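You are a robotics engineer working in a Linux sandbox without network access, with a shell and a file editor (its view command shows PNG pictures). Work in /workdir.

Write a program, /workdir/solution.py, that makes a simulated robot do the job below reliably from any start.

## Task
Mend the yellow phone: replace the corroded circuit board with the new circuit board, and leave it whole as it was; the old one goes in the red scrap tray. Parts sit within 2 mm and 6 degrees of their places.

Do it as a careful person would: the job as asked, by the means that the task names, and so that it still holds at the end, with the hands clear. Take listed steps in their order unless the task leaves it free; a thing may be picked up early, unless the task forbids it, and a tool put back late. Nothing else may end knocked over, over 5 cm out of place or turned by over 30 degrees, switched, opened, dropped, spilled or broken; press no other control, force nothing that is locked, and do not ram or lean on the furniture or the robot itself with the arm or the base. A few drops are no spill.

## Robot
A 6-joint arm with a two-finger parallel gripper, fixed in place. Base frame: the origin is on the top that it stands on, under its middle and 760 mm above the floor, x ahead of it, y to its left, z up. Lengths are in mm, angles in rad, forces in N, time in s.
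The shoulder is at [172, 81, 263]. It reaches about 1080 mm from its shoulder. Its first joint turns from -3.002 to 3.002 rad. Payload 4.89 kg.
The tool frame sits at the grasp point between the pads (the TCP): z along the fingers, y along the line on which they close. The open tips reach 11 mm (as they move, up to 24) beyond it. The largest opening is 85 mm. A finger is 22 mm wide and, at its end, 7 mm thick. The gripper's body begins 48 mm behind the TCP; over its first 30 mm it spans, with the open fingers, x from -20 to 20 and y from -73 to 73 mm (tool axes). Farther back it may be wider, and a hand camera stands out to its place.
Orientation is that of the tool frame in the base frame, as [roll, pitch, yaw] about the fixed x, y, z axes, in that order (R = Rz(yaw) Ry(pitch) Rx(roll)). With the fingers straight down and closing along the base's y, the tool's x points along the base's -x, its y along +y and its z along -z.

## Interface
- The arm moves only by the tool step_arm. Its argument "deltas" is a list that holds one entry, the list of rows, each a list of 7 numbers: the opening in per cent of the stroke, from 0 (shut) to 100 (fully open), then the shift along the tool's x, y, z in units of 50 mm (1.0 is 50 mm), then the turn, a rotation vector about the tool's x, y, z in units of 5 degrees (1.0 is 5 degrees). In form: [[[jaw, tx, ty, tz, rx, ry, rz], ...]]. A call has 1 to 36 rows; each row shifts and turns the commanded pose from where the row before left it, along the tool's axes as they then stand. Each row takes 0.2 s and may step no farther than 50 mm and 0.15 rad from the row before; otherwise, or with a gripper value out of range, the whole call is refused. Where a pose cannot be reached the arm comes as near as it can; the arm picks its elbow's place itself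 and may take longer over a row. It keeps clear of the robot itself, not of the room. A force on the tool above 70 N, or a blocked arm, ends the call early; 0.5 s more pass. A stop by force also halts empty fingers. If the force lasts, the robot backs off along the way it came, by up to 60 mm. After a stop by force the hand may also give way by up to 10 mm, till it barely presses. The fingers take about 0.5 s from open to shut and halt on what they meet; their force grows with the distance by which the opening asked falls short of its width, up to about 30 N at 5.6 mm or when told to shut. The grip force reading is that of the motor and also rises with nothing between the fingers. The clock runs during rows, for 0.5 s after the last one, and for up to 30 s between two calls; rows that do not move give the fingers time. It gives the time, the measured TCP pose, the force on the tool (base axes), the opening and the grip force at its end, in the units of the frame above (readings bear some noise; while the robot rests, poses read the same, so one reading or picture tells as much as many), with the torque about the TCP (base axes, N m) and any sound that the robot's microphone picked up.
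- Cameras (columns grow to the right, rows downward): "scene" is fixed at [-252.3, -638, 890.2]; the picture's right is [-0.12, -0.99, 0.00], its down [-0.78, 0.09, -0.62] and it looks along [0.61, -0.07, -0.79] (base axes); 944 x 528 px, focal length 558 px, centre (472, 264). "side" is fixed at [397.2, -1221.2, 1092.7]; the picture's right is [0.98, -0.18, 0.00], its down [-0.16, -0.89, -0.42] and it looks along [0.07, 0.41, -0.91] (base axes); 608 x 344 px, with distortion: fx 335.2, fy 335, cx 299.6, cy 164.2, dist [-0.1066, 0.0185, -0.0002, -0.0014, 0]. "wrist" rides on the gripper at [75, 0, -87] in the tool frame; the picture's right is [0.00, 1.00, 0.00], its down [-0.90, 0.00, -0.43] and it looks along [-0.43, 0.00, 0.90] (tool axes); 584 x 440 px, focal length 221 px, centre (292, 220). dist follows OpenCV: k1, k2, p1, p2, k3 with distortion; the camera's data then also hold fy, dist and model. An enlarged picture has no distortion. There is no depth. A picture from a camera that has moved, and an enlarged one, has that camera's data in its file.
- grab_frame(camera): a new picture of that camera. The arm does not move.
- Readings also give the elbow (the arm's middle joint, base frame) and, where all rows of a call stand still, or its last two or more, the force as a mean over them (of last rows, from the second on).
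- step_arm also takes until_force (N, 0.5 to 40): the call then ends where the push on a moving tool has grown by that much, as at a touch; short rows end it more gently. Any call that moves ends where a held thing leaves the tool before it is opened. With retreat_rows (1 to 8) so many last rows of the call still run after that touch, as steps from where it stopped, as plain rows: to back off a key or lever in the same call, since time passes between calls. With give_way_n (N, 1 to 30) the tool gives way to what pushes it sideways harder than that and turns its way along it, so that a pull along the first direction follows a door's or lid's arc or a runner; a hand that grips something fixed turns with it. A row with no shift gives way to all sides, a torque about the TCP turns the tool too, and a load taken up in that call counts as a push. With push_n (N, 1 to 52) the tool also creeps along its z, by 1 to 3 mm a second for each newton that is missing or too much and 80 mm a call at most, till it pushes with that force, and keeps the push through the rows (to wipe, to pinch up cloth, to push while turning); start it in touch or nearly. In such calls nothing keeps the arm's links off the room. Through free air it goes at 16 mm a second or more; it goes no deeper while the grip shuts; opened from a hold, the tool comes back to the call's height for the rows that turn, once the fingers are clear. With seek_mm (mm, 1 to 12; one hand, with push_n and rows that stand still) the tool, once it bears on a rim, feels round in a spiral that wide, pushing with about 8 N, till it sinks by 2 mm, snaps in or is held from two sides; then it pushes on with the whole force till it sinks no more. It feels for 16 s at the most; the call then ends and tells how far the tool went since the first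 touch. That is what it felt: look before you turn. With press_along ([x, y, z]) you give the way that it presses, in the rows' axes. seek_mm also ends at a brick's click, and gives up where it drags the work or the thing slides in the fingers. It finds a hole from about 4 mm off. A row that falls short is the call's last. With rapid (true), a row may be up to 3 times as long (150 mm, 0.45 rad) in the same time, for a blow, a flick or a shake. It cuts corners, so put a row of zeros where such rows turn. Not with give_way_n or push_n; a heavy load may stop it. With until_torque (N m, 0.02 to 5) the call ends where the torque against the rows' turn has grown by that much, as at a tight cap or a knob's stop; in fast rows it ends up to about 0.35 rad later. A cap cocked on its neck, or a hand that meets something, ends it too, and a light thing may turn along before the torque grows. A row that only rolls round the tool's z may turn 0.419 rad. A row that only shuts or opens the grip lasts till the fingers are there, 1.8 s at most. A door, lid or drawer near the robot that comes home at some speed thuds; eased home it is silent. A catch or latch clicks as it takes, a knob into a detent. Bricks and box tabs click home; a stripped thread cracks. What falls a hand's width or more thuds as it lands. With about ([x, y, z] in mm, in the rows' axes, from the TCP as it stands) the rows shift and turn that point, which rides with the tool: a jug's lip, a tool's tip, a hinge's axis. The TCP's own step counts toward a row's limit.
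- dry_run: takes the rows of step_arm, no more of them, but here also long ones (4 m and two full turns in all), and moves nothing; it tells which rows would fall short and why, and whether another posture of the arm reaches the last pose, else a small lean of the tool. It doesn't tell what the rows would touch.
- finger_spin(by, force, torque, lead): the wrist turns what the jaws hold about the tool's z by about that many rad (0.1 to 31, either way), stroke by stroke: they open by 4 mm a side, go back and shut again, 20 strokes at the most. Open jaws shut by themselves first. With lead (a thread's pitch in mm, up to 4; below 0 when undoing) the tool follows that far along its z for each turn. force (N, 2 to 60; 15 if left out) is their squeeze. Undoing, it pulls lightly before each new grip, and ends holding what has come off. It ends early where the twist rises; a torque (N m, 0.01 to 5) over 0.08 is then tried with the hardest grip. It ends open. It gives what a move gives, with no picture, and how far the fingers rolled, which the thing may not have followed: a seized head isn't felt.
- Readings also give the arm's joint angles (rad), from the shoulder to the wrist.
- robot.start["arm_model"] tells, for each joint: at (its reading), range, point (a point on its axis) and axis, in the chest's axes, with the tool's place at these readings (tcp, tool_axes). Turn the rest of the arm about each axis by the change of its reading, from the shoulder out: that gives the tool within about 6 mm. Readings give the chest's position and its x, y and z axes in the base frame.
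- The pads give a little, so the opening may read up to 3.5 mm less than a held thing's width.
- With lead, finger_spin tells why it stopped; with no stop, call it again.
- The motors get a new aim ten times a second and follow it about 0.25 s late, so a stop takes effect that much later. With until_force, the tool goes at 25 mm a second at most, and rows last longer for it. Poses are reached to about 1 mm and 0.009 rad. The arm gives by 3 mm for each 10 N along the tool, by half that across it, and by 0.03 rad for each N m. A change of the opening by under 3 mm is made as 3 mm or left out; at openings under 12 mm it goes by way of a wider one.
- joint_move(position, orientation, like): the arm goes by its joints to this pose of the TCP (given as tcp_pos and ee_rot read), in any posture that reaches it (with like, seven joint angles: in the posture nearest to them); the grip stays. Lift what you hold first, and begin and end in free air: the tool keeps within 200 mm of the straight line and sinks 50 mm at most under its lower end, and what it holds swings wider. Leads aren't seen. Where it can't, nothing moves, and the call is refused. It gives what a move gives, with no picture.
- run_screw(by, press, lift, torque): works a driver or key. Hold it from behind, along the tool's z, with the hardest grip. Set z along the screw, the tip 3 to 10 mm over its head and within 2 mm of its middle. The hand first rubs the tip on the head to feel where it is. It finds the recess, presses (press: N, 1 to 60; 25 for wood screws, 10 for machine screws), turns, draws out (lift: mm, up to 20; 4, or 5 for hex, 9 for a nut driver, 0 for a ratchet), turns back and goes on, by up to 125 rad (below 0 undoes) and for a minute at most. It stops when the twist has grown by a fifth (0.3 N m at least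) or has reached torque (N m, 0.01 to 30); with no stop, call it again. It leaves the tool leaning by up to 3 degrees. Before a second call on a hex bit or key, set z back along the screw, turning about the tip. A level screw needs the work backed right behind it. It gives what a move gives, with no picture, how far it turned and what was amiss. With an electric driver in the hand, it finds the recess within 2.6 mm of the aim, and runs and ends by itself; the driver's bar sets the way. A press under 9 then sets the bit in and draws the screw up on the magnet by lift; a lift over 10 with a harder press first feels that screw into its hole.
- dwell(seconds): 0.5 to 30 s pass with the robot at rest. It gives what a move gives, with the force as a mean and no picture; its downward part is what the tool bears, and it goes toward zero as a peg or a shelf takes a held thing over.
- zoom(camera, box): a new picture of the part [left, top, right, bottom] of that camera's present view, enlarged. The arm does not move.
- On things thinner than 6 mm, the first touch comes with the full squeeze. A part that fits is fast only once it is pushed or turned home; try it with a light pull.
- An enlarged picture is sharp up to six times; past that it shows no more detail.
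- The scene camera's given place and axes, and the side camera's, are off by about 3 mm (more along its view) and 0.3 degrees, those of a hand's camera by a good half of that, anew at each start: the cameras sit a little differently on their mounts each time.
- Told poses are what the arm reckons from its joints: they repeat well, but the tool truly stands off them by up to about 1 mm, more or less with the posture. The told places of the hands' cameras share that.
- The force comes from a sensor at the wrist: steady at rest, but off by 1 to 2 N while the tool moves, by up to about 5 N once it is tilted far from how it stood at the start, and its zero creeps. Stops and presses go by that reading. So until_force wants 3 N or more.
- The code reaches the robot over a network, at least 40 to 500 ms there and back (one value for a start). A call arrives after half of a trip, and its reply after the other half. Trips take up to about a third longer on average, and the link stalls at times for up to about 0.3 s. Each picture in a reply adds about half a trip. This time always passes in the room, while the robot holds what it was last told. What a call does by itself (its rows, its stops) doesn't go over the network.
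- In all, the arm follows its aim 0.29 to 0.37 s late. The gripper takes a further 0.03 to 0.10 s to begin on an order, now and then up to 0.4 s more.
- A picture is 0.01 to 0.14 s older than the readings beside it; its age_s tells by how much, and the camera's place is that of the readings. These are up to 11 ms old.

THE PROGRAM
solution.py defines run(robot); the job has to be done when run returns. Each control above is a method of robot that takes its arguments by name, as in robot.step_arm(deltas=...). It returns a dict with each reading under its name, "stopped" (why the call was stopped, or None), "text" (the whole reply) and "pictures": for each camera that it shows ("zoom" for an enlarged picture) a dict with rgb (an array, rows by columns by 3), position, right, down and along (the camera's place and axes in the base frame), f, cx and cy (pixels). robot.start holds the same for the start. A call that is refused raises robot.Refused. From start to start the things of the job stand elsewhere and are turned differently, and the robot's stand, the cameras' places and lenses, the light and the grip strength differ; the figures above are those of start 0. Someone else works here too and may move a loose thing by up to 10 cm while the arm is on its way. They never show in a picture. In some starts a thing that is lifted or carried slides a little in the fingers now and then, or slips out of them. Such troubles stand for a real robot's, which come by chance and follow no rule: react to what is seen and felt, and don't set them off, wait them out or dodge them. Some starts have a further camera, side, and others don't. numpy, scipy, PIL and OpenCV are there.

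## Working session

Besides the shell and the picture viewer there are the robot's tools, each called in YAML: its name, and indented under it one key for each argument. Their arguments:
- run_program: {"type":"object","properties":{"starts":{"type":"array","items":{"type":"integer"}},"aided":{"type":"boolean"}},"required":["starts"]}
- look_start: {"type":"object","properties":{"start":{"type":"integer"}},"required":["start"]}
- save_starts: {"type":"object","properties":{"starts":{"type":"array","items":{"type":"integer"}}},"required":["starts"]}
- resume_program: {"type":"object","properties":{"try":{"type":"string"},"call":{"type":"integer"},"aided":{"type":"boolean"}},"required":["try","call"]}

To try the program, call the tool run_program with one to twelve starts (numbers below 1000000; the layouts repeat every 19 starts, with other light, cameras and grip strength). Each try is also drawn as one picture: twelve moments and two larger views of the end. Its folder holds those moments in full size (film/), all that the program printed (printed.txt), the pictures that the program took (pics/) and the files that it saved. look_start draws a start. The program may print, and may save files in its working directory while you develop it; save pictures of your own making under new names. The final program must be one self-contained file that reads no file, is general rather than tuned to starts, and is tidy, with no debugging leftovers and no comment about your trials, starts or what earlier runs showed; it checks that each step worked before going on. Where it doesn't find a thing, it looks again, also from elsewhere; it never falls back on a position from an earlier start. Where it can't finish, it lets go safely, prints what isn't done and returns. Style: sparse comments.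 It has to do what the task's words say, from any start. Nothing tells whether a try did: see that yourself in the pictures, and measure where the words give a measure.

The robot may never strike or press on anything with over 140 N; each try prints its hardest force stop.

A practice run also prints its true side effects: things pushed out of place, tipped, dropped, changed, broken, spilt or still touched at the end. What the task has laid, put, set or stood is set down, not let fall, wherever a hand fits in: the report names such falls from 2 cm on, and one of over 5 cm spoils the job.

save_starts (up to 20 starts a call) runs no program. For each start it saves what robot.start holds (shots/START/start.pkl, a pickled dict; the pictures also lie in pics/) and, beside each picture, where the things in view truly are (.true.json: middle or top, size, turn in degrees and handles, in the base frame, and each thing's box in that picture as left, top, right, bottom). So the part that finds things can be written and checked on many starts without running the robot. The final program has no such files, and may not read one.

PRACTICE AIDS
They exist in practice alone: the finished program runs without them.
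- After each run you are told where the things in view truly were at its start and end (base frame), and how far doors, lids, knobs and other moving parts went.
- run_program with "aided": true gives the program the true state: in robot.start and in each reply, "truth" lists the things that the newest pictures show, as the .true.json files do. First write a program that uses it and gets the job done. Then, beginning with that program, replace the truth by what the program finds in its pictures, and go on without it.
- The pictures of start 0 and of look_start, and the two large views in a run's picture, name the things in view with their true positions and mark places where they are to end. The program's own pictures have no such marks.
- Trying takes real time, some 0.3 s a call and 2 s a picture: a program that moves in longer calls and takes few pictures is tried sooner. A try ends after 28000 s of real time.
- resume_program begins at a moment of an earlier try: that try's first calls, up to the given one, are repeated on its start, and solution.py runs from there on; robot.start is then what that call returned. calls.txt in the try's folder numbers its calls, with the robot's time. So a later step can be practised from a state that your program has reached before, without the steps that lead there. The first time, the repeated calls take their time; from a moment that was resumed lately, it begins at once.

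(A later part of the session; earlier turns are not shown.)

```bash
cd /workdir; cat src/40_job.py
```

```text
# ---------------------------------------------------------------- the job

class Slip(Exception):
    pass


class Job:
    def __init__(self, robot):
        self.robot, self.arm = robot, Arm(robot)
        self.bench = None
        self.inside = [OLD_BOARD, BLOCK, COVER, SPEAKER, BATTERY, SHELL]
        self.held = self.hold = self.span = None
        watch(self)  #dev

    @property
    def phone(self):
        return self.bench.where[CHASSIS]

    def dislike(self, hand, T=None):
        """Rates a hand pose by the wrist's range, also for where it would put the part at T into the phone."""
        barred = lambda hand: abs(wrap(self.arm.roll_at(hand))) > ROLL_LIMIT - 0.5 * lean_of(hand)
        at_seat = hand if T is None else self.phone @ inv(T) @ hand
        wrist = np.linalg.norm(place(hand, (0, 0, -240))[:2])
        return 100 * barred(hand) + 60 * (wrist < 308) + 8 * (wrist < 360) + 2 * barred(at_seat) + 0.2 * (1 - at_seat[:3, 0] @ self.phone[:3, 1])

    def upright(self, T, y, z, back=0):
        """An upright hand at (0, y, z) in the level frame of T, turned round if the arm needs that, and set back."""
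        hands = [level(T) @ flat(0, y, 0, yaw) @ pose((0, -back, z), UPRIGHT) for yaw in (0, np.pi)]
        return min(hands, key=lambda hand: self.dislike(hand, level(T)))

    def overhead(self, T, back, height):
        """An upright hand whose camera looks at the origin of T from `back` mm before the TCP."""
        return self.upright(T, 0, height, back)

    def go(self, target, opening=None):
        """Travels to above the target, with the hand and what it holds higher than all on the mat."""
        arm = self.arm
        opening = arm.opening if opening is None else opening
        points = hand_points(min(arm.width, opening))
        if self.held:
            points = np.vstack([hand_points(arm.width), place(self.hold, self.held.box)])
        safe = self.bench.highest(self.held) + max((points @ -T[2, :3]).max() for T in (arm.aim, target))
        for margin in (4, 6, 40):
            if arm.aim[2, 3] < safe + margin - 1:
                arm.lift(safe + margin - arm.aim[2, 3])
                self.check_grip()
            arm.opening = opening
            stopped = arm.travel(raised(target, max(0, safe + margin - target[2, 3])), safe + margin)
            self.check_grip()
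            if not stopped:
                return
        raise Trouble('the arm met something on its way')

    def check_grip(self):
        if self.held and (self.arm.lost or self.arm.width < self.span - 3.5):
            raise Slip

    # finding things

    def find_phone(self):
        arm, pictures, home = self.arm, self.robot.start['pictures'], self.arm.aim.copy()
        for swing in (0, 0.3, -0.3, 0.7, -0.7):
            if swing:
                arm.travel(flat(0, 0, 0, swing) @ home, home[2, 3])
                pictures = {name: self.robot.grab_frame(camera=name)['pictures'][name] for name in pictures}
            spots = sorted((spot for picture in pictures.values() for spot in yellow_spots(View(picture))), key=lambda s: -s[0])
            for _, spot in spots[:4]:
                arm.travel(pose(spot + (0, 0, 130) - 45 * arm.aim[:3, 0], arm.aim[:3, :3]), home[2, 3])
                view = arm.look(spot + corners((-110, 110), (-110, 110), (50,)))
                T, quality = search(SHELL, view, [flat(*spot)], 50, np.pi, (3, 3, 3, 0.003, 0.003, 0.1))
                note('phone', view, SHELL, T, quality)  #dev
                if quality > SEEN and self.calibrate(level(T)):
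                    return
        raise Trouble('the yellow phone was not found')

    def calibrate(self, phone):
        """Fixes the hand camera's mount and the phone's pose from three sides and a touch."""
        arm, sightings = self.arm, []
        self.bench = Bench(phone, self.inside)
        way = np.sign(wrap(arm.roll_at(phone @ pose(turn=UPRIGHT))))
        for yaw, back in ((way * np.pi, 48), (way * np.pi / 2, 62), (0, 48)):
            self.go(phone @ flat(0, 0, 0, yaw) @ pose((0, -back, 82), UPRIGHT))
            view = arm.look(SHELL.around(phone, 14))
            T, quality = search(SHELL, view, [phone], 15, 0.05, (3, 3, 3, 0.006, 0.006, 0.1))
            note('view', view, SHELL, T, quality)  #dev
            if quality > SEEN:
                sightings.append((view, T))
        if len(sightings) < 2 or quality < SEEN:
            return False
        self.go(self.upright(phone, 5, 58 + tip_reach(30)), opening=30)
        if not arm.touch(raised(arm.aim, -18), step=1.5):
            return False
        arm.lift(-1.3)
        phone = raised(phone, arm.tool[2, 3] - tip_reach(arm.width) - SHELL.top - phone[2, 3])
        arm.lift(8)
        arm.mount[:], phone = reconcile(SHELL, sightings, phone)
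        say('calib', phone[:3, 3], np.degrees(rotvec(phone)), arm.mount * (1, 1, 1, 1e3, 1e3, 1e3), [round(agreement(SHELL, [v], phone), 2) for v, _ in sightings])  #dev
        self.bench = Bench(level(phone), self.inside)
        set_ref(self.phone)  #dev
        return True

    def survey(self):
        """Finds the new board, the tray and the free parts of the mat from above."""
        bench = self.bench
        best = {NEW_BOARD: (None, 0), TRAY: (None, 0)}
        for across in (0, -150, 150):
            self.go(self.overhead(self.phone @ flat(across, 0), 65, 250), opening=STROKE)
            for side in (-1, 1):
                middle = self.phone @ flat(side * 160 + across / 2, 0)
                view = self.arm.look(place(middle, corners((-170, 170), (-140, 140), (MAT,))))
                bench.add_view(view)
                for thing, foot in ((NEW_BOARD, RISER_TOP), (TRAY, MAT)):
                    found = search(thing, view, [raised(middle, foot - thing.foot)], 130, np.pi, LYING)
                    note('survey', view, thing, *found)  #dev
                    best[thing] = max(best[thing], found, key=lambda result: result[1])
            if best[NEW_BOARD][1] > SEEN and best[TRAY][1] > 0.35:
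                bench.stand = bench.where[NEW_BOARD] = NEW_BOARD.laid(best[NEW_BOARD][0], self.phone[2, 3] + RISER_TOP)
                bench.where[TRAY] = TRAY.laid(best[TRAY][0], self.phone[2, 3] + MAT)
                return
        raise Trouble('the new board and the scrap tray were not both found')

    def look(self, points):
        return self.arm.look(points, [self.held.around(self.arm.tool @ self.hold, 1.5)] if self.held else ())

    def sight(self, part, spread):
        """The pose of a part that is close to where it is believed to be, else None."""
        T = self.bench.where[part]
        look, side = max(((look, side) for look, first in part.looks for side in part.alike(first)),
                         key=lambda pair: (T @ inv(pair[1]))[2, 2])
        view = self.look(part.around(T, 12))
        T, quality = search(look, view, [T @ inv(side)], 10, 0.8 if part is BLOCK else 0.3, spread)
        note('see', view, look, T, quality)  #dev
        return self.bench.settled(look, T) @ side if quality > part.certain else None

    def see(self, part, spread):
        T = self.sight(part, spread)
        if T is not None:
            self.bench.where[part] = T
        return T is not None

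    def find(self, part):
        T = self.bench.where[part]
        back, height = {CHASSIS: (40, 75), TRAY: (40, 130)}.get(part, (0, 0))
        self.go(self.overhead(flat(*place(T, part.centre)[:2], 0, yaw_of(T)), back, height), opening=min(part.width + 9, STROKE))
        if not self.see(part, LYING if part in (BLOCK, CHASSIS, TRAY) else FREE):
            self.hunt(part)

    def haunts(self, part):
        """Where to look for a lost part, likeliest first: (centre, turn of the hand, reach, swing, whether it may lean)."""
        over = lambda point: flat(*point[:2], self.phone[2, 3], yaw_of(self.phone))
        centre = over(place(self.bench.where[part], part.centre))
        yield centre, 0, 42 if part is BLOCK else 70, 0.8, True
        for turn in (0, np.pi / 2):
            self.go(self.overhead(centre @ flat(0, 0, 0, turn), 70, 200), opening=STROKE)
            view = self.arm.look(place(centre, corners((-150, 150), (-150, 150), (MAT,))))
            spots = sorted(self.bench.strays(view, part), key=lambda spot: np.linalg.norm(spot - centre[:3, 3]))
            note('strays', view, None, None, 0, str([place(inv(self.phone), s)[:2].round() for s in spots]))  #dev
            for spot in spots[:3]:
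                yield over(spot), turn, part.size + 8, np.pi, True
        yield centre, 0, 120, np.pi, False
        yield centre, np.pi / 2, 70, np.pi, True
        yield centre, np.pi, 190, np.pi, False

    def hunt(self, part):
        """Looks for a part that has fallen or been moved, ever more widely and from several sides."""
        last = self.bench.where[part]
        heading = wrap(yaw_of(last) - yaw_of(self.phone))
        for centre, turn, reach, swing, leaning in self.haunts(part):
            self.go(self.overhead(centre @ flat(0, 0, 0, turn), 70, 150), opening=STROKE)
            radius = min(reach, 5 * part.size)
            steps = np.linspace(radius - reach, reach - radius, int(np.ceil(reach / radius - 0.1)))
            finds = []
            for x, y, _ in corners(steps, steps, (0,)):
                window, half = centre @ flat(x, y), radius + part.size
                view = self.arm.look(place(window, corners((-half, half), (-half, half), (25,))))
                for look, side in part.looks:
                    stances = look.stances(heading, leaning)
                    found = scan(look, view, window @ flat(0, 0, 0, heading), radius, swing if look is part else np.pi, stances)
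                    finds += [(quality - 0.6 * (look.certain - part.certain), view, look, side, T) for quality, T in found]
                note('scan', view, *max(((look, T, quality) for quality, v, look, _, T in finds if v is view), key=lambda f: f[2], default=(None, None, 0)))  #dev
            tried = []
            for quality, view, look, side, T in sorted(finds, key=lambda find: -find[0]):
                if quality < 0.4 or len(tried) == 3:
                    break
                if all(other is not look or np.linalg.norm(look.apart(T, U)[0]) > 4 for other, U in tried):
                    tried.append((look, T))
                    if self.confirm(part, view, look, side, T, last):
                        return self.review(part)
        raise Trouble(f'the {part.name} was not found')

    def confirm(self, part, view, look, side, T, last):
        """Checks a sighting from nearer by and from the side, and that the part rests on something there."""
        bench, gauge = self.bench, self.bench.gauge(part)
        if self.is_twin(part, T):
            return False
        point = place(T, look.middle)
        ray = (point - view.eye()) / (view.eye() - point)[2]
        resting = T
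        for _ in range(3):
            resting = pose(gauge(place(resting @ side, part.body)) * ray) @ resting
        self.go(self.overhead(flat(*point[:2], 0, yaw_of(T)), 10, max(85, point[2] + 50)), opening=STROKE)
        second = self.arm.look(np.vstack([look.around(T, 12), look.around(resting, 12)]))
        guesses = [resting, T, pose(6 * ray) @ T, pose(-6 * ray) @ T]
        guesses += [turned(guess, look.middle, (0, 0, np.pi)) for guess in guesses if look is not part]
        near, quality = search(look, second, guesses, 12, 0.15, LOOSE)
        if near is None:
            return False
        seen = place(near, look.middle)
        T, _ = fit(look, [view, second], pose(crossing([(view.eye(), point), (second.eye(), seen)]) - seen) @ near, LOOSE)
        quality = [agreement(look, [v], T) for v in (view, second)]
        gap = gauge(place(T @ side, part.body))
        note('hunt', second, look, T, quality[1], f'{quality[0]:.2f} gap {gap:.1f}')  #dev
        rests = -4 < gap < 5 or part in (CHASSIS, TRAY) or (np.mean(quality) > 0.85 and part is not BLOCK)
        if np.mean(quality) < look.certain or min(quality) < look.certain - 0.12 or not rests:
            return False
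        bench.where[part] = min(part.alike(bench.settled(look, T) @ side), key=lambda T: part.apart(last, T)[1])
        say('FOUND', look.name, place(inv(self.phone) @ T, look.middle).round(), np.degrees(rotvec(inv(self.phone) @ T)).round(), loud=True)  #dev
        if part in self.inside and np.abs((place(bench.where[part], part.box) - place(self.phone, part.box))[:, 2]).max() > 2:
            self.inside.remove(part)
        return True

    def is_twin(self, part, T):
        """Whether what was taken for one board is the other."""
        return part in BOARDS and np.linalg.norm(part.apart(T, self.bench.where[BOARDS[part is OLD_BOARD]])[0]) < 5

    def neighbours(self, part):
        """The loose things near a part, nearest first."""
        where = self.bench.where
        centre = lambda thing: place(where[thing], thing.centre)
        gap = lambda other: np.linalg.norm(centre(other) - centre(part)) - other.size - part.size
        return sorted((other for other in where.keys() - {part, CHASSIS, *self.inside} if gap(other) < 50), key=gap)

    def review(self, part):
        """Follows the things around a part, which may have been shifted too."""
        where = self.bench.where
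        centre = flat(*place(where[part], part.centre)[:2], self.phone[2, 3], yaw_of(self.phone))
        self.go(self.overhead(centre, 70, 150))
        view = self.arm.look(place(centre, corners((-140, 140), (-120, 120), (25,))), [part.around(where[part], 1)])
        for other in self.neighbours(part):
            for radius, swing in ((10, 0.3), (110, 1.0)):
                T, quality = search(other, view, [where[other]], radius, swing, LYING)
                note('review', view, other, T, quality)  #dev
                if quality > 0.75 and not self.is_twin(other, T):
                    if np.linalg.norm(other.apart(where[other], T)[0]) > 4:
                        self.bench.snags = []
                    where[other] = self.bench.settled(other, T)
                    break

    def anchor(self):
        """Measures the phone's place anew by the topmost thing that is fixed in it."""
        where = self.bench.where
        for mark in (SHELL, COVER, OLD_BOARD, NEW_BOARD, CHASSIS):
            if mark in self.inside + [CHASSIS]:
                before = where[mark]
                self.find(mark)
                if mark in self.inside + [CHASSIS]:
                    shift = mark.laid(where[mark], 0) @ inv(mark.laid(before, 0))
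                    say('anchor', mark.name, (inv(self.phone) @ shift @ self.phone)[:3, 3], np.degrees(yaw_of(shift)))  #dev
                    where[mark] = before
                    where.update({thing: shift @ where[thing] for thing in self.inside + [CHASSIS]})
                    return

    # handling things

    def plan(self, part):
        T = self.bench.where[part]
        if part in self.inside:
            hand = self.upright(T, part.middle[1], part.tips + tip_reach(part.width))
< truncated lines 269-291 >
...       push = best_push(part, start, gauge, self.dislike, goal)
            if push:
                return self.slide(part, *push)
        if not bench.snags:
            raise Trouble(f'the {part.name} lies where it cannot be gripped')
        bench.snags = []

    def slide(self, part, hand, opening, shift):
        arm, where, way = self.arm, self.bench.where, unit(shift)
        say('push', part.name, place(inv(self.phone), hand[:3, 3]).round(), (self.phone[:3, :3].T @ shift).round(), loud=True)  #dev
        before = where[part]
        self.go(hand, opening=opening)
        if not arm.touch(raised(hand, 4), force=5, step=5):
            if arm.touch(hand):
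                arm.lift(0.5)
            start, end = arm.tool[:3, 3], pose(shift + 5 * way) @ arm.aim
            for jolt in range(3):
                if not arm.touch(end, force=10, step=4):
                    break
            where[part] = pose(((arm.tool[:3, 3] - start) @ way - 3) * way) @ before
            arm.move(pose(-2 * way) @ raised(arm.aim, 2))
        self.hunt(part)
        if np.linalg.norm(part.apart(before, where[part])[0]) < 3:
            self.bench.add_snag(hand, opening)

    def work_loose(self):
        """Pulls lightly and twists a little, so that a clipped part comes off and the holder stays put."""
        arm = self.arm
        start, pulled = arm.tool[2, 3], raised(arm.aim, 3.2)
        for twist in (0, 0.018, -0.018, 0.03, -0.03):
            arm.move(pulled @ flat(0, 0, 0, twist))
            say('pull', twist, arm.tool[2, 3] - start, arm.force[2], arm.heard)  #dev
            if 'pop' in arm.heard or arm.tool[2, 3] > start + 2:
                if twist:
                    arm.move(pulled)
                return True
        arm.move(raised(pulled, -3.2))
        return False

    def pick(self, part):
        """One try at gripping a part; if it fails, the next try starts from a better footing."""
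        arm, where = self.arm, self.bench.where
        T, grasp = where[part], self.plan(part)
        if grasp is None:
            return self.make_room(part)
        say('grasp', part.name, place(inv(T), grasp.hand[:3, 3]) - (0, part.middle[1], 0), np.degrees(rotvec(inv(pose(turn=UPRIGHT)) @ inv(T) @ grasp.hand)), grasp.opening, loud=not grasp.usual)  #dev
        self.go(grasp.hand @ pose((0, 0, -25)), opening=grasp.opening)
        if not self.see(part, LYING):
            if part in self.inside:
                self.anchor()
            return self.find(part)
        shift, turn = part.apart(T, where[part])
        if np.linalg.norm(shift) > 3 or turn * part.size > 3:
            return
        hand = where[part] @ inv(T) @ grasp.hand
        way = [hand @ pose((0, 0, -25))] * bool(lean_of(hand) > 0.1) + [hand]
        if any(arm.touch(target, force=6, step=4) for target in way) and np.linalg.norm((arm.tool - hand)[:3, 3]) > 1.5:
            say('blocked', part.name, (inv(hand) @ arm.tool)[:3, 3], loud=True)  #dev
            self.bench.add_snag(arm.tool, grasp.opening)
            return self.hunt(part)
        arm.lost, arm.heard = False, ''
        span = min(grasp.width, part.width)
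        arm.grip(span - 8)
        hold = pose((inv(arm.tool) @ hand)[:3, 3] * (1, 0, 1)) @ inv(hand) @ where[part]
        if span - 3 < arm.width < grasp.width + 3 and (not (part.snaps and part in self.inside) or self.work_loose()):
            self.held, self.hold, self.span, self.bench.snags = part, hold, span, []
            return
        say('missed', part.name, arm.width, loud=True)  #dev
        arm.grip(grasp.opening)
        self.bench.add_snag(hand, grasp.opening)
        self.hunt(part)

    def lift_off(self, part):
        """Lifts the held part clear; a loose board that comes along with it is put back and eased off."""
        arm = self.arm
        if part in self.inside:
            self.inside.remove(part)
            if part in (COVER, BLOCK):
                board = self.inside[0]
                arm.lift(1 if part.snaps else 4, step=1.5)
                for twist in (0.015, -0.015) * 4:
                    T = self.sight(board, FREE)
                    if T is None or board.apart(self.bench.where[board], T)[0][2] < 1.3:
                        break
                    say('CLING', loud=True)  #dev
                    arm.move(raised(arm.aim, -3.5) @ flat(0, 0, 0, twist), arm.aim, step=1.5)
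        arm.lift(8, step=1.5)
        self.check_grip()

    def in_hand(self):
        """Measures how the held part sits between the fingers."""
        part = self.held
        self.check_grip()
        view = self.arm.look(part.around(self.arm.tool @ self.hold, 8))
        T = view.tool @ self.hold
        spread = (0.15, 3, 0.3, 0.01, 0.004, 0.01) if part is BLOCK else (0.15, 3, 1, 0.05, 0.04 if part in BOARDS else 0.004, 0.01)
        found, quality = search(part, view, [T], 8, 0.0, spread)
        if quality < 0.8:
            slid = [nudged(part, T, (0, 0, z, pitch, 0, 0)) for z in (0, -3) for pitch in (0, -0.15, 0.15, -0.35, 0.35)]
            found, quality = max((found, quality), search(part, view, slid, 10, 0.0, spread), key=lambda result: result[1])
        note('in hand', view, part, found, quality, ref=T)  #dev
        if quality > 0.5:
            self.hold = inv(view.tool) @ turned(found, part.centre, (0, -rotvec(inv(T) @ found)[1], 0))
        return quality > 0.5

    def holds_well(self):
        """Whether the fingers are where the part's seat has room for them."""
        part, hand = self.held, inv(self.hold)
        tips = place(hand, corners((-11, 11), (0,), (tip_reach(part.width),)))
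        return (abs(hand[0, 1]) > 0.99 and hand[2, 2] < -0.99 and tips[:, 2].min() > part.tips - (1.0 if part is BLOCK else 1.5 if part in BOARDS else 2.2)
                and abs(tips[:, 1].mean() - part.middle[1]) < max(8, part.half[1] / 2.2) and self.dislike(self.phone @ hand) < 50)

    def release(self, extra):
        self.bench.where[self.held] = self.arm.tool @ self.hold
        self.held = None
        self.arm.grip(max(self.span, self.arm.width) + extra)

    def set_down(self, T, back_off=0):
        """Lowers the held part onto a flat surface; it is let go only if it lands at T's height."""
        arm, part = self.arm, self.held
        for attempt in range(2):
            hand = landing(part, T, self.hold, self.span, self.bench.gauge(part), self.dislike)
            if hand is None:
                return False
            self.go(hand)
            if not arm.touch(raised(hand, 3), force=5, step=5):
                arm.touch(raised(hand, -12))
            self.check_grip()
            say('set down', part.name, arm.tool[2, 3] - hand[2, 3], np.degrees(np.arccos(np.clip((hand @ self.hold)[2, 2], -1, 1))), np.degrees(lean_of(hand)))  #dev
            if arm.tool[2, 3] < hand[2, 3] + 2.5:
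                if back_off:
                    arm.lift(back_off)
                self.release(4)
                self.bench.where[part] = part.laid(self.bench.where[part], T[2, 3] + part.foot)
                return True
            self.go(hand)
            self.in_hand()
        return False

    def park(self, part):
        taken = []
        for attempt in range(4):
            T = self.bench.stand if part is NEW_BOARD and not taken else self.bench.free_spot(part, taken)
            if self.set_down(T):
                return
            taken.append(T)
        raise Trouble(f'there is no room for the {part.name}')

    def lay_in_tray(self, part):
        where = self.bench.where
        for attempt in range(6):
            tray = where[TRAY]
            self.go(level(tray) @ flat(0, 25 * (attempt % 3 - 1) * (attempt > 1)) @ inv(self.hold))
            view = self.look(TRAY.around(tray, 100))
            found, quality = search(TRAY, view, [tray], 110, 0.8, LYING)
            note('tray', view, TRAY, found, quality)  #dev
            if quality > TRAY.certain:
                where[TRAY] = TRAY.laid(found, self.phone[2, 3] + MAT)
                if np.linalg.norm(found[:2, 3] - tray[:2, 3]) < 15 and self.set_down(raised(where[TRAY], TRAY_FLOOR - part.foot), 4):
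                    # Open fingers wedge between the tray's walls and would lift it.
                    return self.arm.grip(part.width - 8)
        raise Trouble('the corroded board could not be laid in the tray')

    def seat(self, part):
        if part is BLOCK:
            return NEW_BOARD.laid(self.bench.where[NEW_BOARD], self.phone[2, 3] + NEW_BOARD.foot)
        return self.phone

    def insert(self, part):
        """Lowers the held part into its seat, or parks it if it will not go in as it is held."""
        arm, seat = self.arm, self.seat(part)
        if self.holds_well():
            self.go(seat @ inv(self.hold))
            arm.heard = ''
            for dx, dy in ((0, 0), (0, 0), (0, 0.7), (0, -0.7), (0.7, 0), (-0.7, 0)):
                if not (self.in_hand() and self.holds_well()):
                    break
                target = seat @ flat(dx, dy) @ inv(self.hold)
                above = raised(target, 12 if part is SHELL else 7.5)
                arm.move(above, free=True)
                self.check_grip()
                touched = arm.touch(raised(target, -4))
                self.check_grip()
                arm.lift(-1.3)
                say('bear', part.name, (inv(seat) @ arm.tool @ self.hold)[:3, 3], arm.force, arm.heard)  #dev
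                if not touched:
                    break
                if arm.tool[2, 3] - target[2, 3] < (2.8 if part.snaps or part in BOARDS else 1.2):
                    arm.move(arm.tool)
                    return self.release(7)
                arm.move(above)
        say('not inserted', part.name, loud=True)  #dev
        self.park(part)

    def press(self, part, along):
        """Presses a clipped part home with the shut fingertips."""
        arm = self.arm
        top = self.upright(self.bench.where[part], part.middle[1] + along, part.top + tip_reach(0))
        self.go(top, opening=0)
        arm.touch(raised(top, -4), step=1.5)
        start, bearing = arm.aim.copy(), arm.force[2]
        for depth in (3, 6, 8, 10, 12, 14, 16):
            arm.move(raised(start, -depth))
            say('press', depth, arm.tool[2, 3] - top[2, 3], arm.force[2] - bearing, arm.width, arm.heard)  #dev
            if 'snap' in arm.heard or arm.force[2] - bearing > 36:
                break
        arm.move(raised(start, 6))

    # the steps

    def transfer(self, part, put):
        """Tries to pick a part up, hands it to `put` and finds out where it has ended."""
        self.pick(part)
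        if not self.held:
            return False
        try:
            self.lift_off(part)
            put(part)
        except Slip:
            say('SLIP', part.name, loud=True)  #dev
            self.bench.where[part], self.held = self.arm.tool @ self.hold, None
            self.hunt(part)
        else:
            self.find(part)
        return True

    def repeat(self, part, put, done):
        for attempt in range(20):
            if done(part):
                return
            self.transfer(part, put)
        raise Trouble(f'the {part.name} could not be brought to its place')

    def lies_free(self, part):
        heights = place(self.bench.where[part], part.box)[::2, 2] - self.phone[2, 3]
        if np.abs(heights - (RISER_TOP if part is NEW_BOARD else MAT)).max() > 2:
            return False
        grasp = self.plan(part)
        return grasp is not None and grasp.usual

    def lies_in_tray(self, part):
        if part in self.inside:
            return False
        self.find(TRAY)
        T = self.bench.where[part]
        return self.bench.in_tray(part, T) and place(T, part.box)[:, 2].max() < self.phone[2, 3] + TRAY.top

    def sits(self, part, height):
        """Whether the part is over its seat and at most that far above it."""
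        seat, T = self.seat(part), self.bench.where[part]
        shift, turn = part.apart(seat, T)
        say('sits', part.name, shift, np.degrees(turn))  #dev
        return np.linalg.norm(shift[:2]) < 1.7 and -1.5 < shift[2] < height and turn < min(0.08, 1.6 / part.size)

    def is_home(self, part):
        """Checks that a part is in its place, and presses it home if it clips."""
        if not part.snaps:
            return self.sits(part, 1.1)
        for along in (0, -0.4, 0.4):
            if not self.sits(part, 2.6):
                return False
            self.press(part, along * part.half[1])
            self.find(part)
            if self.sits(part, 1.1 if 'snap' in self.arm.heard else 0.5):
                return True
        return False

    def put_aside(self, part):
        self.repeat(part, self.park, self.lies_free)

    def scrap(self, part):
        if part not in self.inside:
            self.find(part)
        self.repeat(part, self.lay_in_tray, self.lies_in_tray)

    def install(self, part):
        if not self.inside:
            self.anchor()
        for attempt in range(7):
            if not any(self.transfer(part, self.insert) for _ in range(12)):
                break
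            if self.is_home(part):
                self.inside.append(part)
                return
            if self.sits(part, 2.6):
                self.inside.append(part)
            self.put_aside(part)
            self.anchor()
            if self.inside and not self.inside[-1].snaps:
                below = self.inside[-1]
                self.find(below)
                if not self.is_home(below):
                    self.inside = [other for other in self.inside if other is not below]
                    self.install(below)
        raise Trouble(f'the {part.name} would not go in')

    def leave(self):
        """Sets down what is still held and lifts the hand clear."""
        if self.held:
            try:
                self.park(self.held)
            except (Trouble, Slip):
                self.arm.touch(raised(self.arm.aim, -90), step=3)
                self.release(4)
        self.arm.lift(80)


def run(robot):
    job = Job(robot)
    steps = [('find the phone', job.find_phone, ()), ('find the new board and the tray', job.survey, ())]
    steps += [(f'take out the {part.name}', job.put_aside, (part,)) for part in (SHELL, BATTERY, SPEAKER, COVER, BLOCK)]
    steps += [('put the corroded board in the tray', job.scrap, (OLD_BOARD,))]
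    steps += [(f'fit the {part.name}', job.install, (part,)) for part in (NEW_BOARD, BLOCK, COVER, SPEAKER, BATTERY, SHELL)]
    steps += [('check the tray', job.scrap, (OLD_BOARD,))]
    steps = steps[SKIP:]  #dev
    try:
        while steps:
            steps[0][1](*steps[0][2])
            steps.pop(0)
        print('The phone is mended.')
    except (Trouble, robot.Refused) as trouble:
        print(f'Stopped: {trouble}. Not done:', '; '.join(name for name, _, _ in steps))
        note('end', job.arm.look(), None, None, 0)  #dev
    finally:  #dev
        dump()  #dev
    job.leave()
```

```bash
cd /workdir; sed -n 262,300p src/40_job.py; cat src/15_models.py src/25_colour.py
```

```text
    # handling things

    def plan(self, part):
        T = self.bench.where[part]
        if part in self.inside:
            hand = self.upright(T, part.middle[1], part.tips + tip_reach(part.width))
            return Grasp(hand, part.width, part.width + 9, True)
        return best_grasp(part, T, self.bench.gauge(part), lambda hand: self.dislike(hand, T))

    def make_room(self, part):
        """Takes away what keeps the fingers from a part, or else slides the part to a better place."""
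        bench, start = self.bench, self.bench.where[part]
        x, y, _ = place(start, part.body).T
        for other in self.neighbours(part):
            movable = other not in (TRAY, *BOARDS) and np.mean(top_of(other.box, bench.where[other], x, y) > 0) < 0.03
            if movable and best_grasp(part, start, bench.gauge(part, other), self.dislike) and (part in BOARDS or self.plan(other)):
                say('clear away', other.name, loud=True)  #dev
                self.transfer(other, self.park)
                return
        # The block is light enough to be shoved along.
        gauge = bench.gauge(part, BLOCK)

        def served(T):
            laid = part.laid(T, self.phone[2, 3] + MAT)
            T = laid if part is not BLOCK and gauge(place(laid, part.body)) > -1 else T
            return bench.in_tray(part, T) or (bench.on_mat(part, T) and best_grasp(part, T, gauge, self.dislike, 6))

        for goal in (served, lambda T: bench.on_mat(part, T) and np.linalg.norm(T - start) > 20):
            push = best_push(part, start, gauge, self.dislike, goal)
            if push:
                return self.slide(part, *push)
        if not bench.snags:
            raise Trouble(f'the {part.name} lies where it cannot be gripped')
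        bench.snags = []

    def slide(self, part, hand, opening, shift):
        arm, where, way = self.arm, self.bench.where, unit(shift)
        say('push', part.name, place(inv(self.phone), hand[:3, 3]).round(), (self.phone[:3, :3].T @ shift).round(), loud=True)  #dev
def circuit_board(name, colour):
    return Part(
        name, 0, (25.5, 59), 38.6, 40.2, tips=36.1, sides=(-52, 52), colour=colour,
        marks=[(rect(0, 9, 22, 28), 41.3, ANY), (rect(-16, -44.7, 5, 9.5), 41.5, ANY),
               (rect(0, -47.2, 4.6, 4.6), 40.4, GOLD), (rect(0, -47.2, 8.1, 8.1, 1), 41.3, DARK)]
        + [(rect(x, 54.1, 1.2, 3.05), 40.3, GOLD) for x in range(-8, 9, 4)]
        + [(arc(s * x, y, 1.95), 40.1, ANY) for x, y in PINS for s in (-1, 1)],
        walls=[(rect(0, 0, 25.5, 59, 7), 40.2, ANY, 39.6)])


PINS = ((14, 50.15), (20, -27.2))
SHELL = Part(
    'shell', 0, (29, 62), 36, 50, tips=38, sides=(-53, 53), snaps=True,
    marks=[(rect(0, 5.85, 19.9, 30.9, 4), 50, INK), (rect(0, -47.2, 14.9, 7.95, 5), 50, INK),
           (arc(0, -47.2, 4.95), 50.4, LIGHT), (arc(0, -47.2, 3.75), 50.4, DARK),
           (arc(-10, -47.2, 2.15), 50.2, LIGHT)]
    + [(rect(x, 49.8, 0.6, 4), 50, INK) for x in range(-9, 10, 3)],
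    walls=[(rect(0, 0, 29, 62, 9), 49.7, WARM, 35.8)])
BATTERY = Part(
    'battery', 9, (22.5, 29), 41.3, 47.3, tips=42.4, sides=(-20, 38), ends=(-20, 38),
    marks=[(rect(0, -17, 21.5, 2.35), 47.3, WARM), (polygon((-4.3, -6.45), (0, -12.05), (4.3, -6.45)), 47.3, DARK)],
    walls=[(rect(0, 9, 22.5, 29, 1.5), 47, LIGHT, 41.9)])
SPEAKER = Part(
    'loudspeaker', 46, (25.5, 13), 40.2, 47.6, tips=42, sides=(33, 52), ends=(39, 59), snaps=True,
    marks=[(rect(0, 49.3, 9.05, 6.3), 47.65, LIGHT), (rect(0, 49.3, 6.05, 3.8), 47.7, DARK)]
    + [(arc(x, 50.1, 2.07), 47.45, ANY) for x in (-14, 14)],
    walls=[(frame_outline(39, 33, 59), 47.3, ANY, 40.4)])
COVER = Part(
    'camera cover', -37, (25.5, 22), 40.2, 47.6, tips=42, sides=(-52, -15), ends=(-59, -21.1), snaps=True,
    marks=[(rect(0, -27.15, 10.07, 3.05, 1), 47.6, LIGHT), (rect(0, -32.6, 21, 0.4), 47.65, LIGHT),
           (rect(-15.3, -48.85, 3.6, 0.66), 47.65, LIGHT), (rect(-16.8, -52.95, 5.1, 0.76), 47.65, LIGHT),
           (arc(0, -47.3, 5.03), 47.3, ANY)]
    + [(rect(x, -44.3, 0.36, 11), 47.7, LIGHT) for x in (-8.63, 8.63)],
    walls=[(frame_outline(-21.1, -15, -59), 47.4, ANY, 40.4)])
BLOCK = Part(
    'camera block', -47.2, (6, 6), 40.3, 45.2, tips=41.6, sides=(-53.2, -41.2), ends=(-53.2, -41.2), symmetry=4,
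    marks=[(arc(0, -47.2, 2.86), 47.05, LIGHT), (arc(0, -47.2, 1.94), 47.1, DARK)],
    walls=[(rect(0, -47.2, 5.85, 5.85, 0.5), 45.1, ANY, 40.4), (arc(0, -47.2, 3.95), 46.5, DARK, 45.2)])
BLOCK.looks += [
    (Part('block on its side', 0, (2.45, 6), 0, 12, colour='white', certain=0.72,
          marks=[(rect(0, 0, 2.3, 5.8), 11.9, LIGHT)] + [(line((4.25, -3.3), (4.25, 3.3)), 6, DARK)] * 2),
     pose((0, 0, 6), (0, np.pi / 2, 0)) @ pose(-BLOCK.centre)),
    (Part('block on its lens', 0, (6, 6), 0, 6.8, colour='white', symmetry=4, certain=0.8,
          marks=[(rect(0, 0, 5.8, 5.8), 6.7, LIGHT)]),
     pose((0, 0, 4.35), (0, np.pi, 0)) @ pose(-BLOCK.centre))]
OLD_BOARD = circuit_board('corroded board', None)
NEW_BOARD = circuit_board('new board', 'blue')
BOARDS = (OLD_BOARD, NEW_BOARD)
CHASSIS = Part(
    'phone', 0, (29, 62), 8, 38.5, symmetry=2, marks=[(rect(0, 0, 16.85, 55.85), 38.5, ANY)],
    solids=[(42.5, (-85, 85), 20), (23, (-70.5, 70.5), 36.4), (7, (70, 94), 36), (29, (-62, 62), 36), (17, (-56, 56), 38.5)])
CHASSIS.solids += [corners((s * x - 1.5, s * x + 1.5), (y - 1.5, y + 1.5), (36, 44.9)) for x, y in PINS for s in (-1, 1)]
TRAY = Part(
    'scrap tray', 0, (42.5, 77.5), 8, 30, symmetry=2, certain=0.45, walls=[(rect(0, 0, 42.5, 77.5, 8), 29.5, WARM, 9)],
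    solids=[(42.5, (-77.5, 77.5), 12), (42.5, (-79, -75), 30), (42.5, (75, 79), 30)])
TRAY.solids += [corners((s * 40, s * 44), (-77.5, 77.5), (8, 30)) for s in (-1, 1)]
RISERS = [corners((-17, 17), (y - 4, y + 4), (30, 38.6)) for y in (-2, 44)]

def hues(rgb):
    """Masks of yellow, blue and red pixels."""
    r, g, b = np.moveaxis(rgb + 6, -1, 0)
    return ((r > 1.5 * b) & (g > 1.3 * b) & (g > 0.58 * r) & (r > 0.92 * g) & (r > 70),
            (b > 1.22 * r) & (b > 1.03 * g) & (g > 0.95 * r),
            (r > 1.5 * g) & (r > 1.45 * b))


def yellow_spots(view):
    """Places of phone-sized yellow things that lie among blue, each with a score, best first."""
    cell = 3.0
    image, seen, xs, ys = view.rectify(flat(0, 0, SHELL.top - 4), (1150, 1150), cell)
    yellow, blue, _ = (mask & seen for mask in hues(image))
    count, labels, stats, middles = cv2.connectedComponentsWithStats(
        cv2.morphologyEx(yellow.astype(np.uint8), cv2.MORPH_CLOSE, np.ones((3, 3), np.uint8)))
    spots = []
    for k in range(1, count):
        if not 900 < stats[k, cv2.CC_STAT_AREA] * cell ** 2 < 14000:
            continue
        rows, cols = np.nonzero(labels == k)
        (x, y), sides, _ = cv2.minAreaRect(np.c_[xs[cols], ys[rows]].astype(np.float32))
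        distance = np.hypot(xs - x, ys[:, None] - y)
        ring = seen & (distance > 60) & (distance < 120)
        likeness = np.exp(-np.sum((np.log((np.sort(sides) + 1) / (64, 126)) / 0.45) ** 2))
        spots.append(((blue[ring].sum() / max(ring.sum(), 1) + 0.05) * likeness, np.array([x, y, 0.0])))
    return sorted(spots, key=lambda spot: -spot[0])
```

```bash
cd /workdir; cat src/20_vision.py; cat dev/build.py; cat /tmp/t9.py; cat dev/x4.py
```

```text
# ---------------------------------------------------------------- seeing

SEEN = 0.62
LYING = (3, 3, 0.4, 0.005, 0.005, 0.1)
FREE = (3, 3, 3, 0.06, 0.06, 0.1)
LOOSE = (3, 3, 6, 0.2, 0.2, 0.1)


class View:
    """One picture. `mount` is the shared correction of its camera's told place."""

    def __init__(self, picture, mount=None, blockers=()):
        self.rgb = np.asarray(picture['rgb'])[..., :3].astype(np.float32)
        axes = np.column_stack([picture['right'], picture['down'], picture['along']])
        self.told = pose(picture['position'], Rotation.from_matrix(axes).as_matrix())
        self.focal = np.array([picture['f'], picture.get('fy', picture['f'])])
        self.centre = np.array([picture['cx'], picture['cy']]) - 0.5
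        self.dist = picture.get('dist')
        self.mount = np.zeros(6) if mount is None else mount
        self.clear = np.ones(self.rgb.shape[:2], np.uint8)
        for solid in blockers:
            self.hide(solid)

    def hide(self, solid):
        hull = cv2.convexHull(np.clip(self.project(solid), -2e4, 2e4).round().astype(np.int32))
        cv2.fillConvexPoly(self.clear, hull, 0)

    def camera(self, mount=None):
        mount = self.mount if mount is None else mount
        return self.told @ pose(mount[:3], mount[3:])

    def eye(self):
        return self.camera()[:3, 3]

    def project(self, points, mount=None):
        q = place(inv(self.camera(mount)), points)
        xy = q[..., :2] / np.maximum(q[..., 2:], 1.0)
        if self.dist is not None:
            r2 = np.minimum((xy ** 2).sum(-1, keepdims=True), 2.0)
            xy = xy * (1 + self.dist[0] * r2 + self.dist[1] * r2 ** 2)
        return xy * self.focal + self.centre

    def sample(self, uv, image=None):
        uv = np.clip(uv, -1e4, 1e4).astype(np.float32)
        image = self.rgb if image is None else image
        return cv2.remap(image, uv[..., 0], uv[..., 1], cv2.INTER_LINEAR, borderMode=cv2.BORDER_REPLICATE)

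    def shows(self, uv):
        col, row = np.round(np.clip(uv, -9, 1e4)).astype(int).transpose(-1, *range(uv.ndim - 1))
        h, w = self.clear.shape
        inside = (col > 0) & (col < w - 1) & (row > 0) & (row < h - 1)
        return inside & (self.clear[np.clip(row, 0, h - 1), np.clip(col, 0, w - 1)] > 0)

    def scale(self, point):
        """Pixels per mm at a point."""
        return self.focal[0] / max(place(inv(self.camera()), point)[2], 1.0)

    def rectify(self, plane, half, cell):
        """The picture on the xy plane of a pose (rows along y), and where it is visible."""
        xs, ys = (np.arange(-int(h / cell), int(h / cell) + 1) * cell for h in half)
        x, y = np.meshgrid(xs, ys)
        uv = self.project(place(plane, np.stack([x, y, 0 * x], -1)))
        blur = 0.4 * cell * self.scale(plane[:3, 3])
        image = cv2.GaussianBlur(self.rgb, (0, 0), blur) if blur > 0.5 else self.rgb
        return self.sample(uv, image), self.shows(uv), xs, ys


class Edges:
    """The edges that a view shows within `span` mm of where a posed part has its own."""

    def __init__(self, view, part, T, span):
        self.view = view
        points = part.points.copy()
        facing = ((place(inv(T), view.eye()) - points) * part.normals).sum(1) > 0
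        points[facing, 2] = part.lows[facing]
        uv = view.project(place(T, points))
        along = view.project(place(T, points + np.cross((0, 0, 1), part.normals) * 0.1)) - uv
        out = view.project(place(T, points + part.normals * 0.1)) - uv
        along /= np.linalg.norm(along, axis=1, keepdims=True) + 1e-12
        normal = along[:, ::-1] * (1, -1)
        normal *= np.sign((normal * out).sum(1, keepdims=True))
        density = np.maximum((normal * out).sum(1) * 10, 0.05)
        margin = (0.8 * density + 1)[:, None] * normal
        keep = view.shows(uv + margin) & view.shows(uv - margin)
        self.index = np.flatnonzero(keep)
        self.points, self.normal, self.density = points[keep], normal[keep], density[keep]
        self.polar = part.tints[keep].sum(1).clip(-1, 1)
        self.is_mark = part.is_mark[keep]
        self.target = uv[keep]
        self.found = np.zeros(len(self.index), bool)
        self.offset = np.zeros(len(self.index))
        if len(self.index):
            self.locate(along[keep], part.tints[keep], span)
        self.sigma = np.hypot(np.where(self.is_mark, 0.1, 0.35), 0.3 / self.density)

    def locate(self, along, tints, span):
        scale = np.median(self.density)
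        reach = np.maximum(span * self.density, 1.5)[:, None]
        s = np.arange(-np.ceil(reach.max()) - 2, np.ceil(reach.max()) + 2.1, 0.5)
        image = cv2.GaussianBlur(self.view.rgb, (0, 0), max(0.6, 0.11 * scale))
        ray = self.target[:, None] + s[None, :, None] * self.normal[:, None]
        profile = sum(self.view.sample(ray + k * scale * along[:, None], image) for k in (-0.35, 0, 0.35)) / 3
        change = (profile[:, 2:] - profile[:, :-2]) * max(1.0, 0.2 * scale)
        s = s[1:-1]
        response = np.where(tints.any(1)[:, None], -(change * tints[:, None]).sum(2), np.linalg.norm(change, axis=2))
        peak = np.zeros(response.shape, bool)
        peak[:, 1:-1] = (response[:, 1:-1] >= response[:, :-2]) & (response[:, 1:-1] > response[:, 2:])
        worth = np.sqrt(response.clip(0)) * (1 - 0.5 * (s / reach) ** 2) * (peak & (np.abs(s) <= reach))
        rows, k = np.arange(len(worth)), worth.argmax(1).clip(1, len(s) - 2)
        a, b, c = (response[rows, k + i] for i in (-1, 0, 1))
        shift = s[k] + 0.25 * (a - c) / np.minimum(a - 2 * b + c, -1e-6)
        self.found = (worth[rows, k] > 0) & (b > 3.5)
        shift = np.where(self.found, shift, 0)
        self.offset = shift / self.density
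        self.target = self.target + shift[:, None] * self.normal

    def misfit(self, T, bloom, mount=None):
        """Distances in mm; light areas look `bloom` pixels wider than they are."""
        uv = self.view.project(place(T, self.points), mount)
        return (((uv - self.target) * self.normal).sum(1) + bloom * self.polar) / self.density * self.found


def solve(misfit, x, spread, sigma, width):
    """Robust Gauss-Newton; x is drawn toward zero with the given spread."""
    for _ in range(4):
        r = misfit(x)
        J = np.column_stack([(misfit(x + d) - r) / 1e-3 for d in np.diag(spread) * 1e-3])
        w = 0.4 / sigma ** 2 / (1 + (r / np.maximum(width, 1.5 * sigma)) ** 2) ** 2
        x = x - spread * np.linalg.solve(J.T @ (J * w[:, None]) + np.eye(len(x)), J.T @ (w * r) + x / spread)
    return x


def nudged(part, T, x):
    return turned(T @ pose(x[:3]), part.middle, x[3:6])


def agreement(part, views, T):
    """Share of the part's visible edges that the views show in their places."""
    edges = [Edges(view, part, T, 0.9) for view in views]
    weight = np.concatenate([np.where(e.is_mark, 1.0, 0.4) for e in edges])
    good = np.concatenate([e.found & (np.abs(e.offset) < 2.2 * e.sigma + 0.1) for e in edges])
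    whole = np.where(part.is_mark, 1.0, 0.4).sum()
    share = (weight * good).sum() / max(weight.sum(), 0.5 * whole)
    face = views[0].sample(views[0].project(place(T, part.face))[None])[0] + 12
    odd = face.min(1) < 150 if part.colour == 'white' else face[:, 2] > 1.5 * face[:, 0]
    return share if part.colour == 'blue' else share * min(1, 1.25 - odd.mean())


def fit(part, views, T, spread, spans=(2.0, 1.2, 0.7, 0.5)):
    """Refines a part's pose; returns it and its agreement."""
    spread = np.r_[spread, 0.4]
    x = np.zeros(7)
    for span in spans:
        edges = [Edges(view, part, nudged(part, T, x), span) for view in views]
        x = solve(lambda x: np.concatenate([e.misfit(nudged(part, T, x), x[6]) for e in edges]),
                  x, spread, np.concatenate([e.sigma for e in edges]), 0.5 * span - 0.1)
    T = nudged(part, T, x)
    return T, agreement(part, views, T)


def reconcile(part, sightings, T):
    """The camera mount and part pose that explain several (view, apparent pose) pairs; T's height is known."""
    def misfit(x):
        errors = [inv(nudged(part, T, x)) @ view.camera(x[6:]) @ inv(view.camera()) @ seen for view, seen in sightings]
        return np.concatenate([np.r_[place(E, part.middle) - part.middle, 70 * rotvec(E)] for E in errors])

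    spread = np.array([5, 5, 0.03, 0.002, 0.002, 0.05, 3, 3, 3, 0.003, 0.003, 0.003])
    x = solve(misfit, np.zeros(12), spread, 0.08, 50)
    return x[6:], nudged(part, T, x)


def candidates(part, view, T, radius, swing, tip=(0, 0, 0), count=4):
    """(score, pose) of edge matches within `radius` mm and `swing` rad of T, in its plane or tipped out of it."""
    plane = T @ pose(part.middle)
    cell = max(0.8 / view.scale(plane[:3, 3]), min(part.size / 45, 0.8), 0.3)
    image, seen, xs, ys = view.rectify(plane, (radius + part.size + 3,) * 2, cell)
    gx, gy = (cv2.Sobel(image, cv2.CV_32F, *d) / 8 for d in ((1, 0), (0, 1)))
    soft = lambda a: cv2.GaussianBlur(a.sum(2), (0, 0), 0.9)
    field = (soft(gx * gx - gy * gy) + 2j * soft(gx * gy)) / (soft(gx * gx + gy * gy) + 30)
    field = field * cv2.erode(seen.astype(np.uint8), np.ones((5, 5), np.uint8))
    shape = [fft.next_fast_len(n) for n in field.shape]
    spectrum = fft.fft2(field.astype(np.complex64), shape)
    eye = place(inv(plane), view.eye())
    cast = lambda points: (eye + (points - eye) * eye[2] / (eye[2] - points[:, 2:])) @ (1, 1j, 0) / cell
    stance = lambda yaw: pose(turn=tip) @ flat(0, 0, 0, yaw) @ pose(-part.middle)
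    ahead = part.points + 0.1 * np.cross((0, 0, 1), part.normals)
    weight = np.where(part.is_mark, 1.0, 0.6)
    step = min(2 * cell / part.size, 0.12)
    swing = min(swing, np.pi / part.symmetry)
    best, best_yaw = np.full(field.shape, -np.inf), np.zeros(field.shape)
    for yaw in np.linspace(-swing, swing, 2 * int(np.ceil(swing / step)) + 1):
        at = cast(place(stance(yaw), part.points))
        along = np.angle(cast(place(stance(yaw), ahead)) - at)
        stamp = np.zeros(shape, np.complex64)
        np.add.at(stamp, (np.round(at.imag).astype(int) % shape[0], np.round(at.real).astype(int) % shape[1]),
                  -weight * np.exp(2j * along) / weight.sum())
        score = fft.ifft2(spectrum * fft.fft2(stamp).conj()).real[:len(ys), :len(xs)]
        best_yaw[score > best] = yaw
        best = np.maximum(best, score)
    best[(np.abs(ys)[:, None] > radius) | (np.abs(xs) > radius)] = -np.inf
    matches = []
    while len(matches) < count and best.max() > 0.12:
        row, col = np.unravel_index(best.argmax(), best.shape)
        matches.append((best[row, col], plane @ flat(xs[col], ys[row]) @ stance(best_yaw[row, col])))
        best[np.hypot(ys[:, None] - ys[row], xs - xs[col]) < 3] = -np.inf
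    return matches


def search(part, view, guesses, radius, swing, spread):
    """The best pose of a part near any of the guesses, and its agreement."""
    results = [(None, 0.0)]
    for guess in guesses:
        for _, T in candidates(part, view, guess, radius, swing):
            results.append(fit(part, [view], T, spread))
            if results[-1][1] > 0.85:
                return results[-1]
    return max(results, key=lambda result: result[1])


def scan(part, view, centre, radius, swing, stances):
    """(agreement, pose) of the likeliest matches over several (height of the top, tip) stances."""
    matches = [match for z, tip in stances
               for match in candidates(part, view, centre @ flat(0, 0, z) @ pose(-part.middle), radius, swing, tip)]
    matches.sort(key=lambda match: -match[0])
    spans = np.clip(part.size / 10, 1.2, 3.5), 2.0 if part.size > 15 else 1.0, 1.2, 0.7, 0.5
    return [fit(part, [view], T, LOOSE, spans)[::-1] for _, T in matches[:6]]


def crossing(rays):
    """The point nearest to some (eye, point) rays."""
    across = [np.eye(3) - np.outer(*[unit(point - eye)] * 2) for eye, point in rays]
    return np.linalg.solve(sum(across), sum(A @ eye for A, (eye, _) in zip(across, rays)))


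import glob,sys,re,pickle
src=''.join(open(f).read() for f in sorted(glob.glob('/workdir/src/*.py')))
if 'final' in sys.argv:
    src=''.join(l for l in src.splitlines(True) if not l.rstrip().endswith('#dev')).rstrip()+'\n'
else:
    src+=open('/workdir/dev/devlog.py').read()
for f in sys.argv[1:]:
    if f.endswith('.py'): src+='\n\n'+open(f).read()
    if ':' in f:
        r,i=f.split(':'); d=glob.glob(f'/workdir/runs/{r}*')[0]
        e=pickle.load(open(d+'/log.pkl','rb'))[int(i)]
        src+=f"\n\nSTATE = {e['state']!r}\n"; print('resume',d[9:],'call',e['call'])
compile(src,'solution','exec')
open('/workdir/solution.py','w').write(src)
print(len(src.splitlines()),'lines')
exec(open('/workdir/dev/st.py').read())
for run,ii in (('035_start14',(42,)),('035_start10',(52,)),('035_start2',(110,)),('035_start6',(125,-1))):
    for i in ii:
        job,e=state(run,i); job.bench.snags=[]; job.transfer=lambda o,p: None
        print(run[4:],i,end=' '); plan(job,NEW_BOARD)
job,e=state('035_start14',24)
P=job.phone
for u,z,r in ((-205,15,0),(-153,19.5,-25),(-140,19.5,-26),(-105,22,0),(-66,18.6,23),(-58,22,0),(-40,26.5,-45),(-53,17.6,-22),(42,24.6,41),(51,18.5,23),(80,15.4,0),(100,15.4,0),(120,15.4,0),(128,13.5,11),(140,18,-25)):
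    job.bench.where[NEW_BOARD]=turned(P@flat(u,0,z-38.6),NEW_BOARD.centre,(0,np.radians(r),0)); plan(job,NEW_BOARD)
def drop_test(job, part, k):
    def put(part):
        seat = job.phone @ inv(job.hold)
        if k % 2:
            job.go(seat)
        DROPS.clear(); DROPS.update({'p': 1.0, 'seed': 6})
        job.go(job.phone @ flat(150, 0) @ inv(job.hold) if k % 2 else seat)
        DROPS.clear()
        job.park(part)
    t = NOW[0]
    while not job.transfer(part, put): pass
    DROPS.clear()
    job.put_aside(part)
    print('== OK', k, round(NOW[0] - t))


def run(robot):
    job = Job(robot)
    try:
        job.find_phone(); job.survey()
        for part in (SHELL, BATTERY, SPEAKER, COVER, BLOCK): job.put_aside(part)
        job.scrap(OLD_BOARD)
        for k in range(6):
            drop_test(job, NEW_BOARD, k)
    except Trouble as t:
        print('Stopped', t); note('end', job.arm.look(), None, None, 0)
    finally:
        dump()
```

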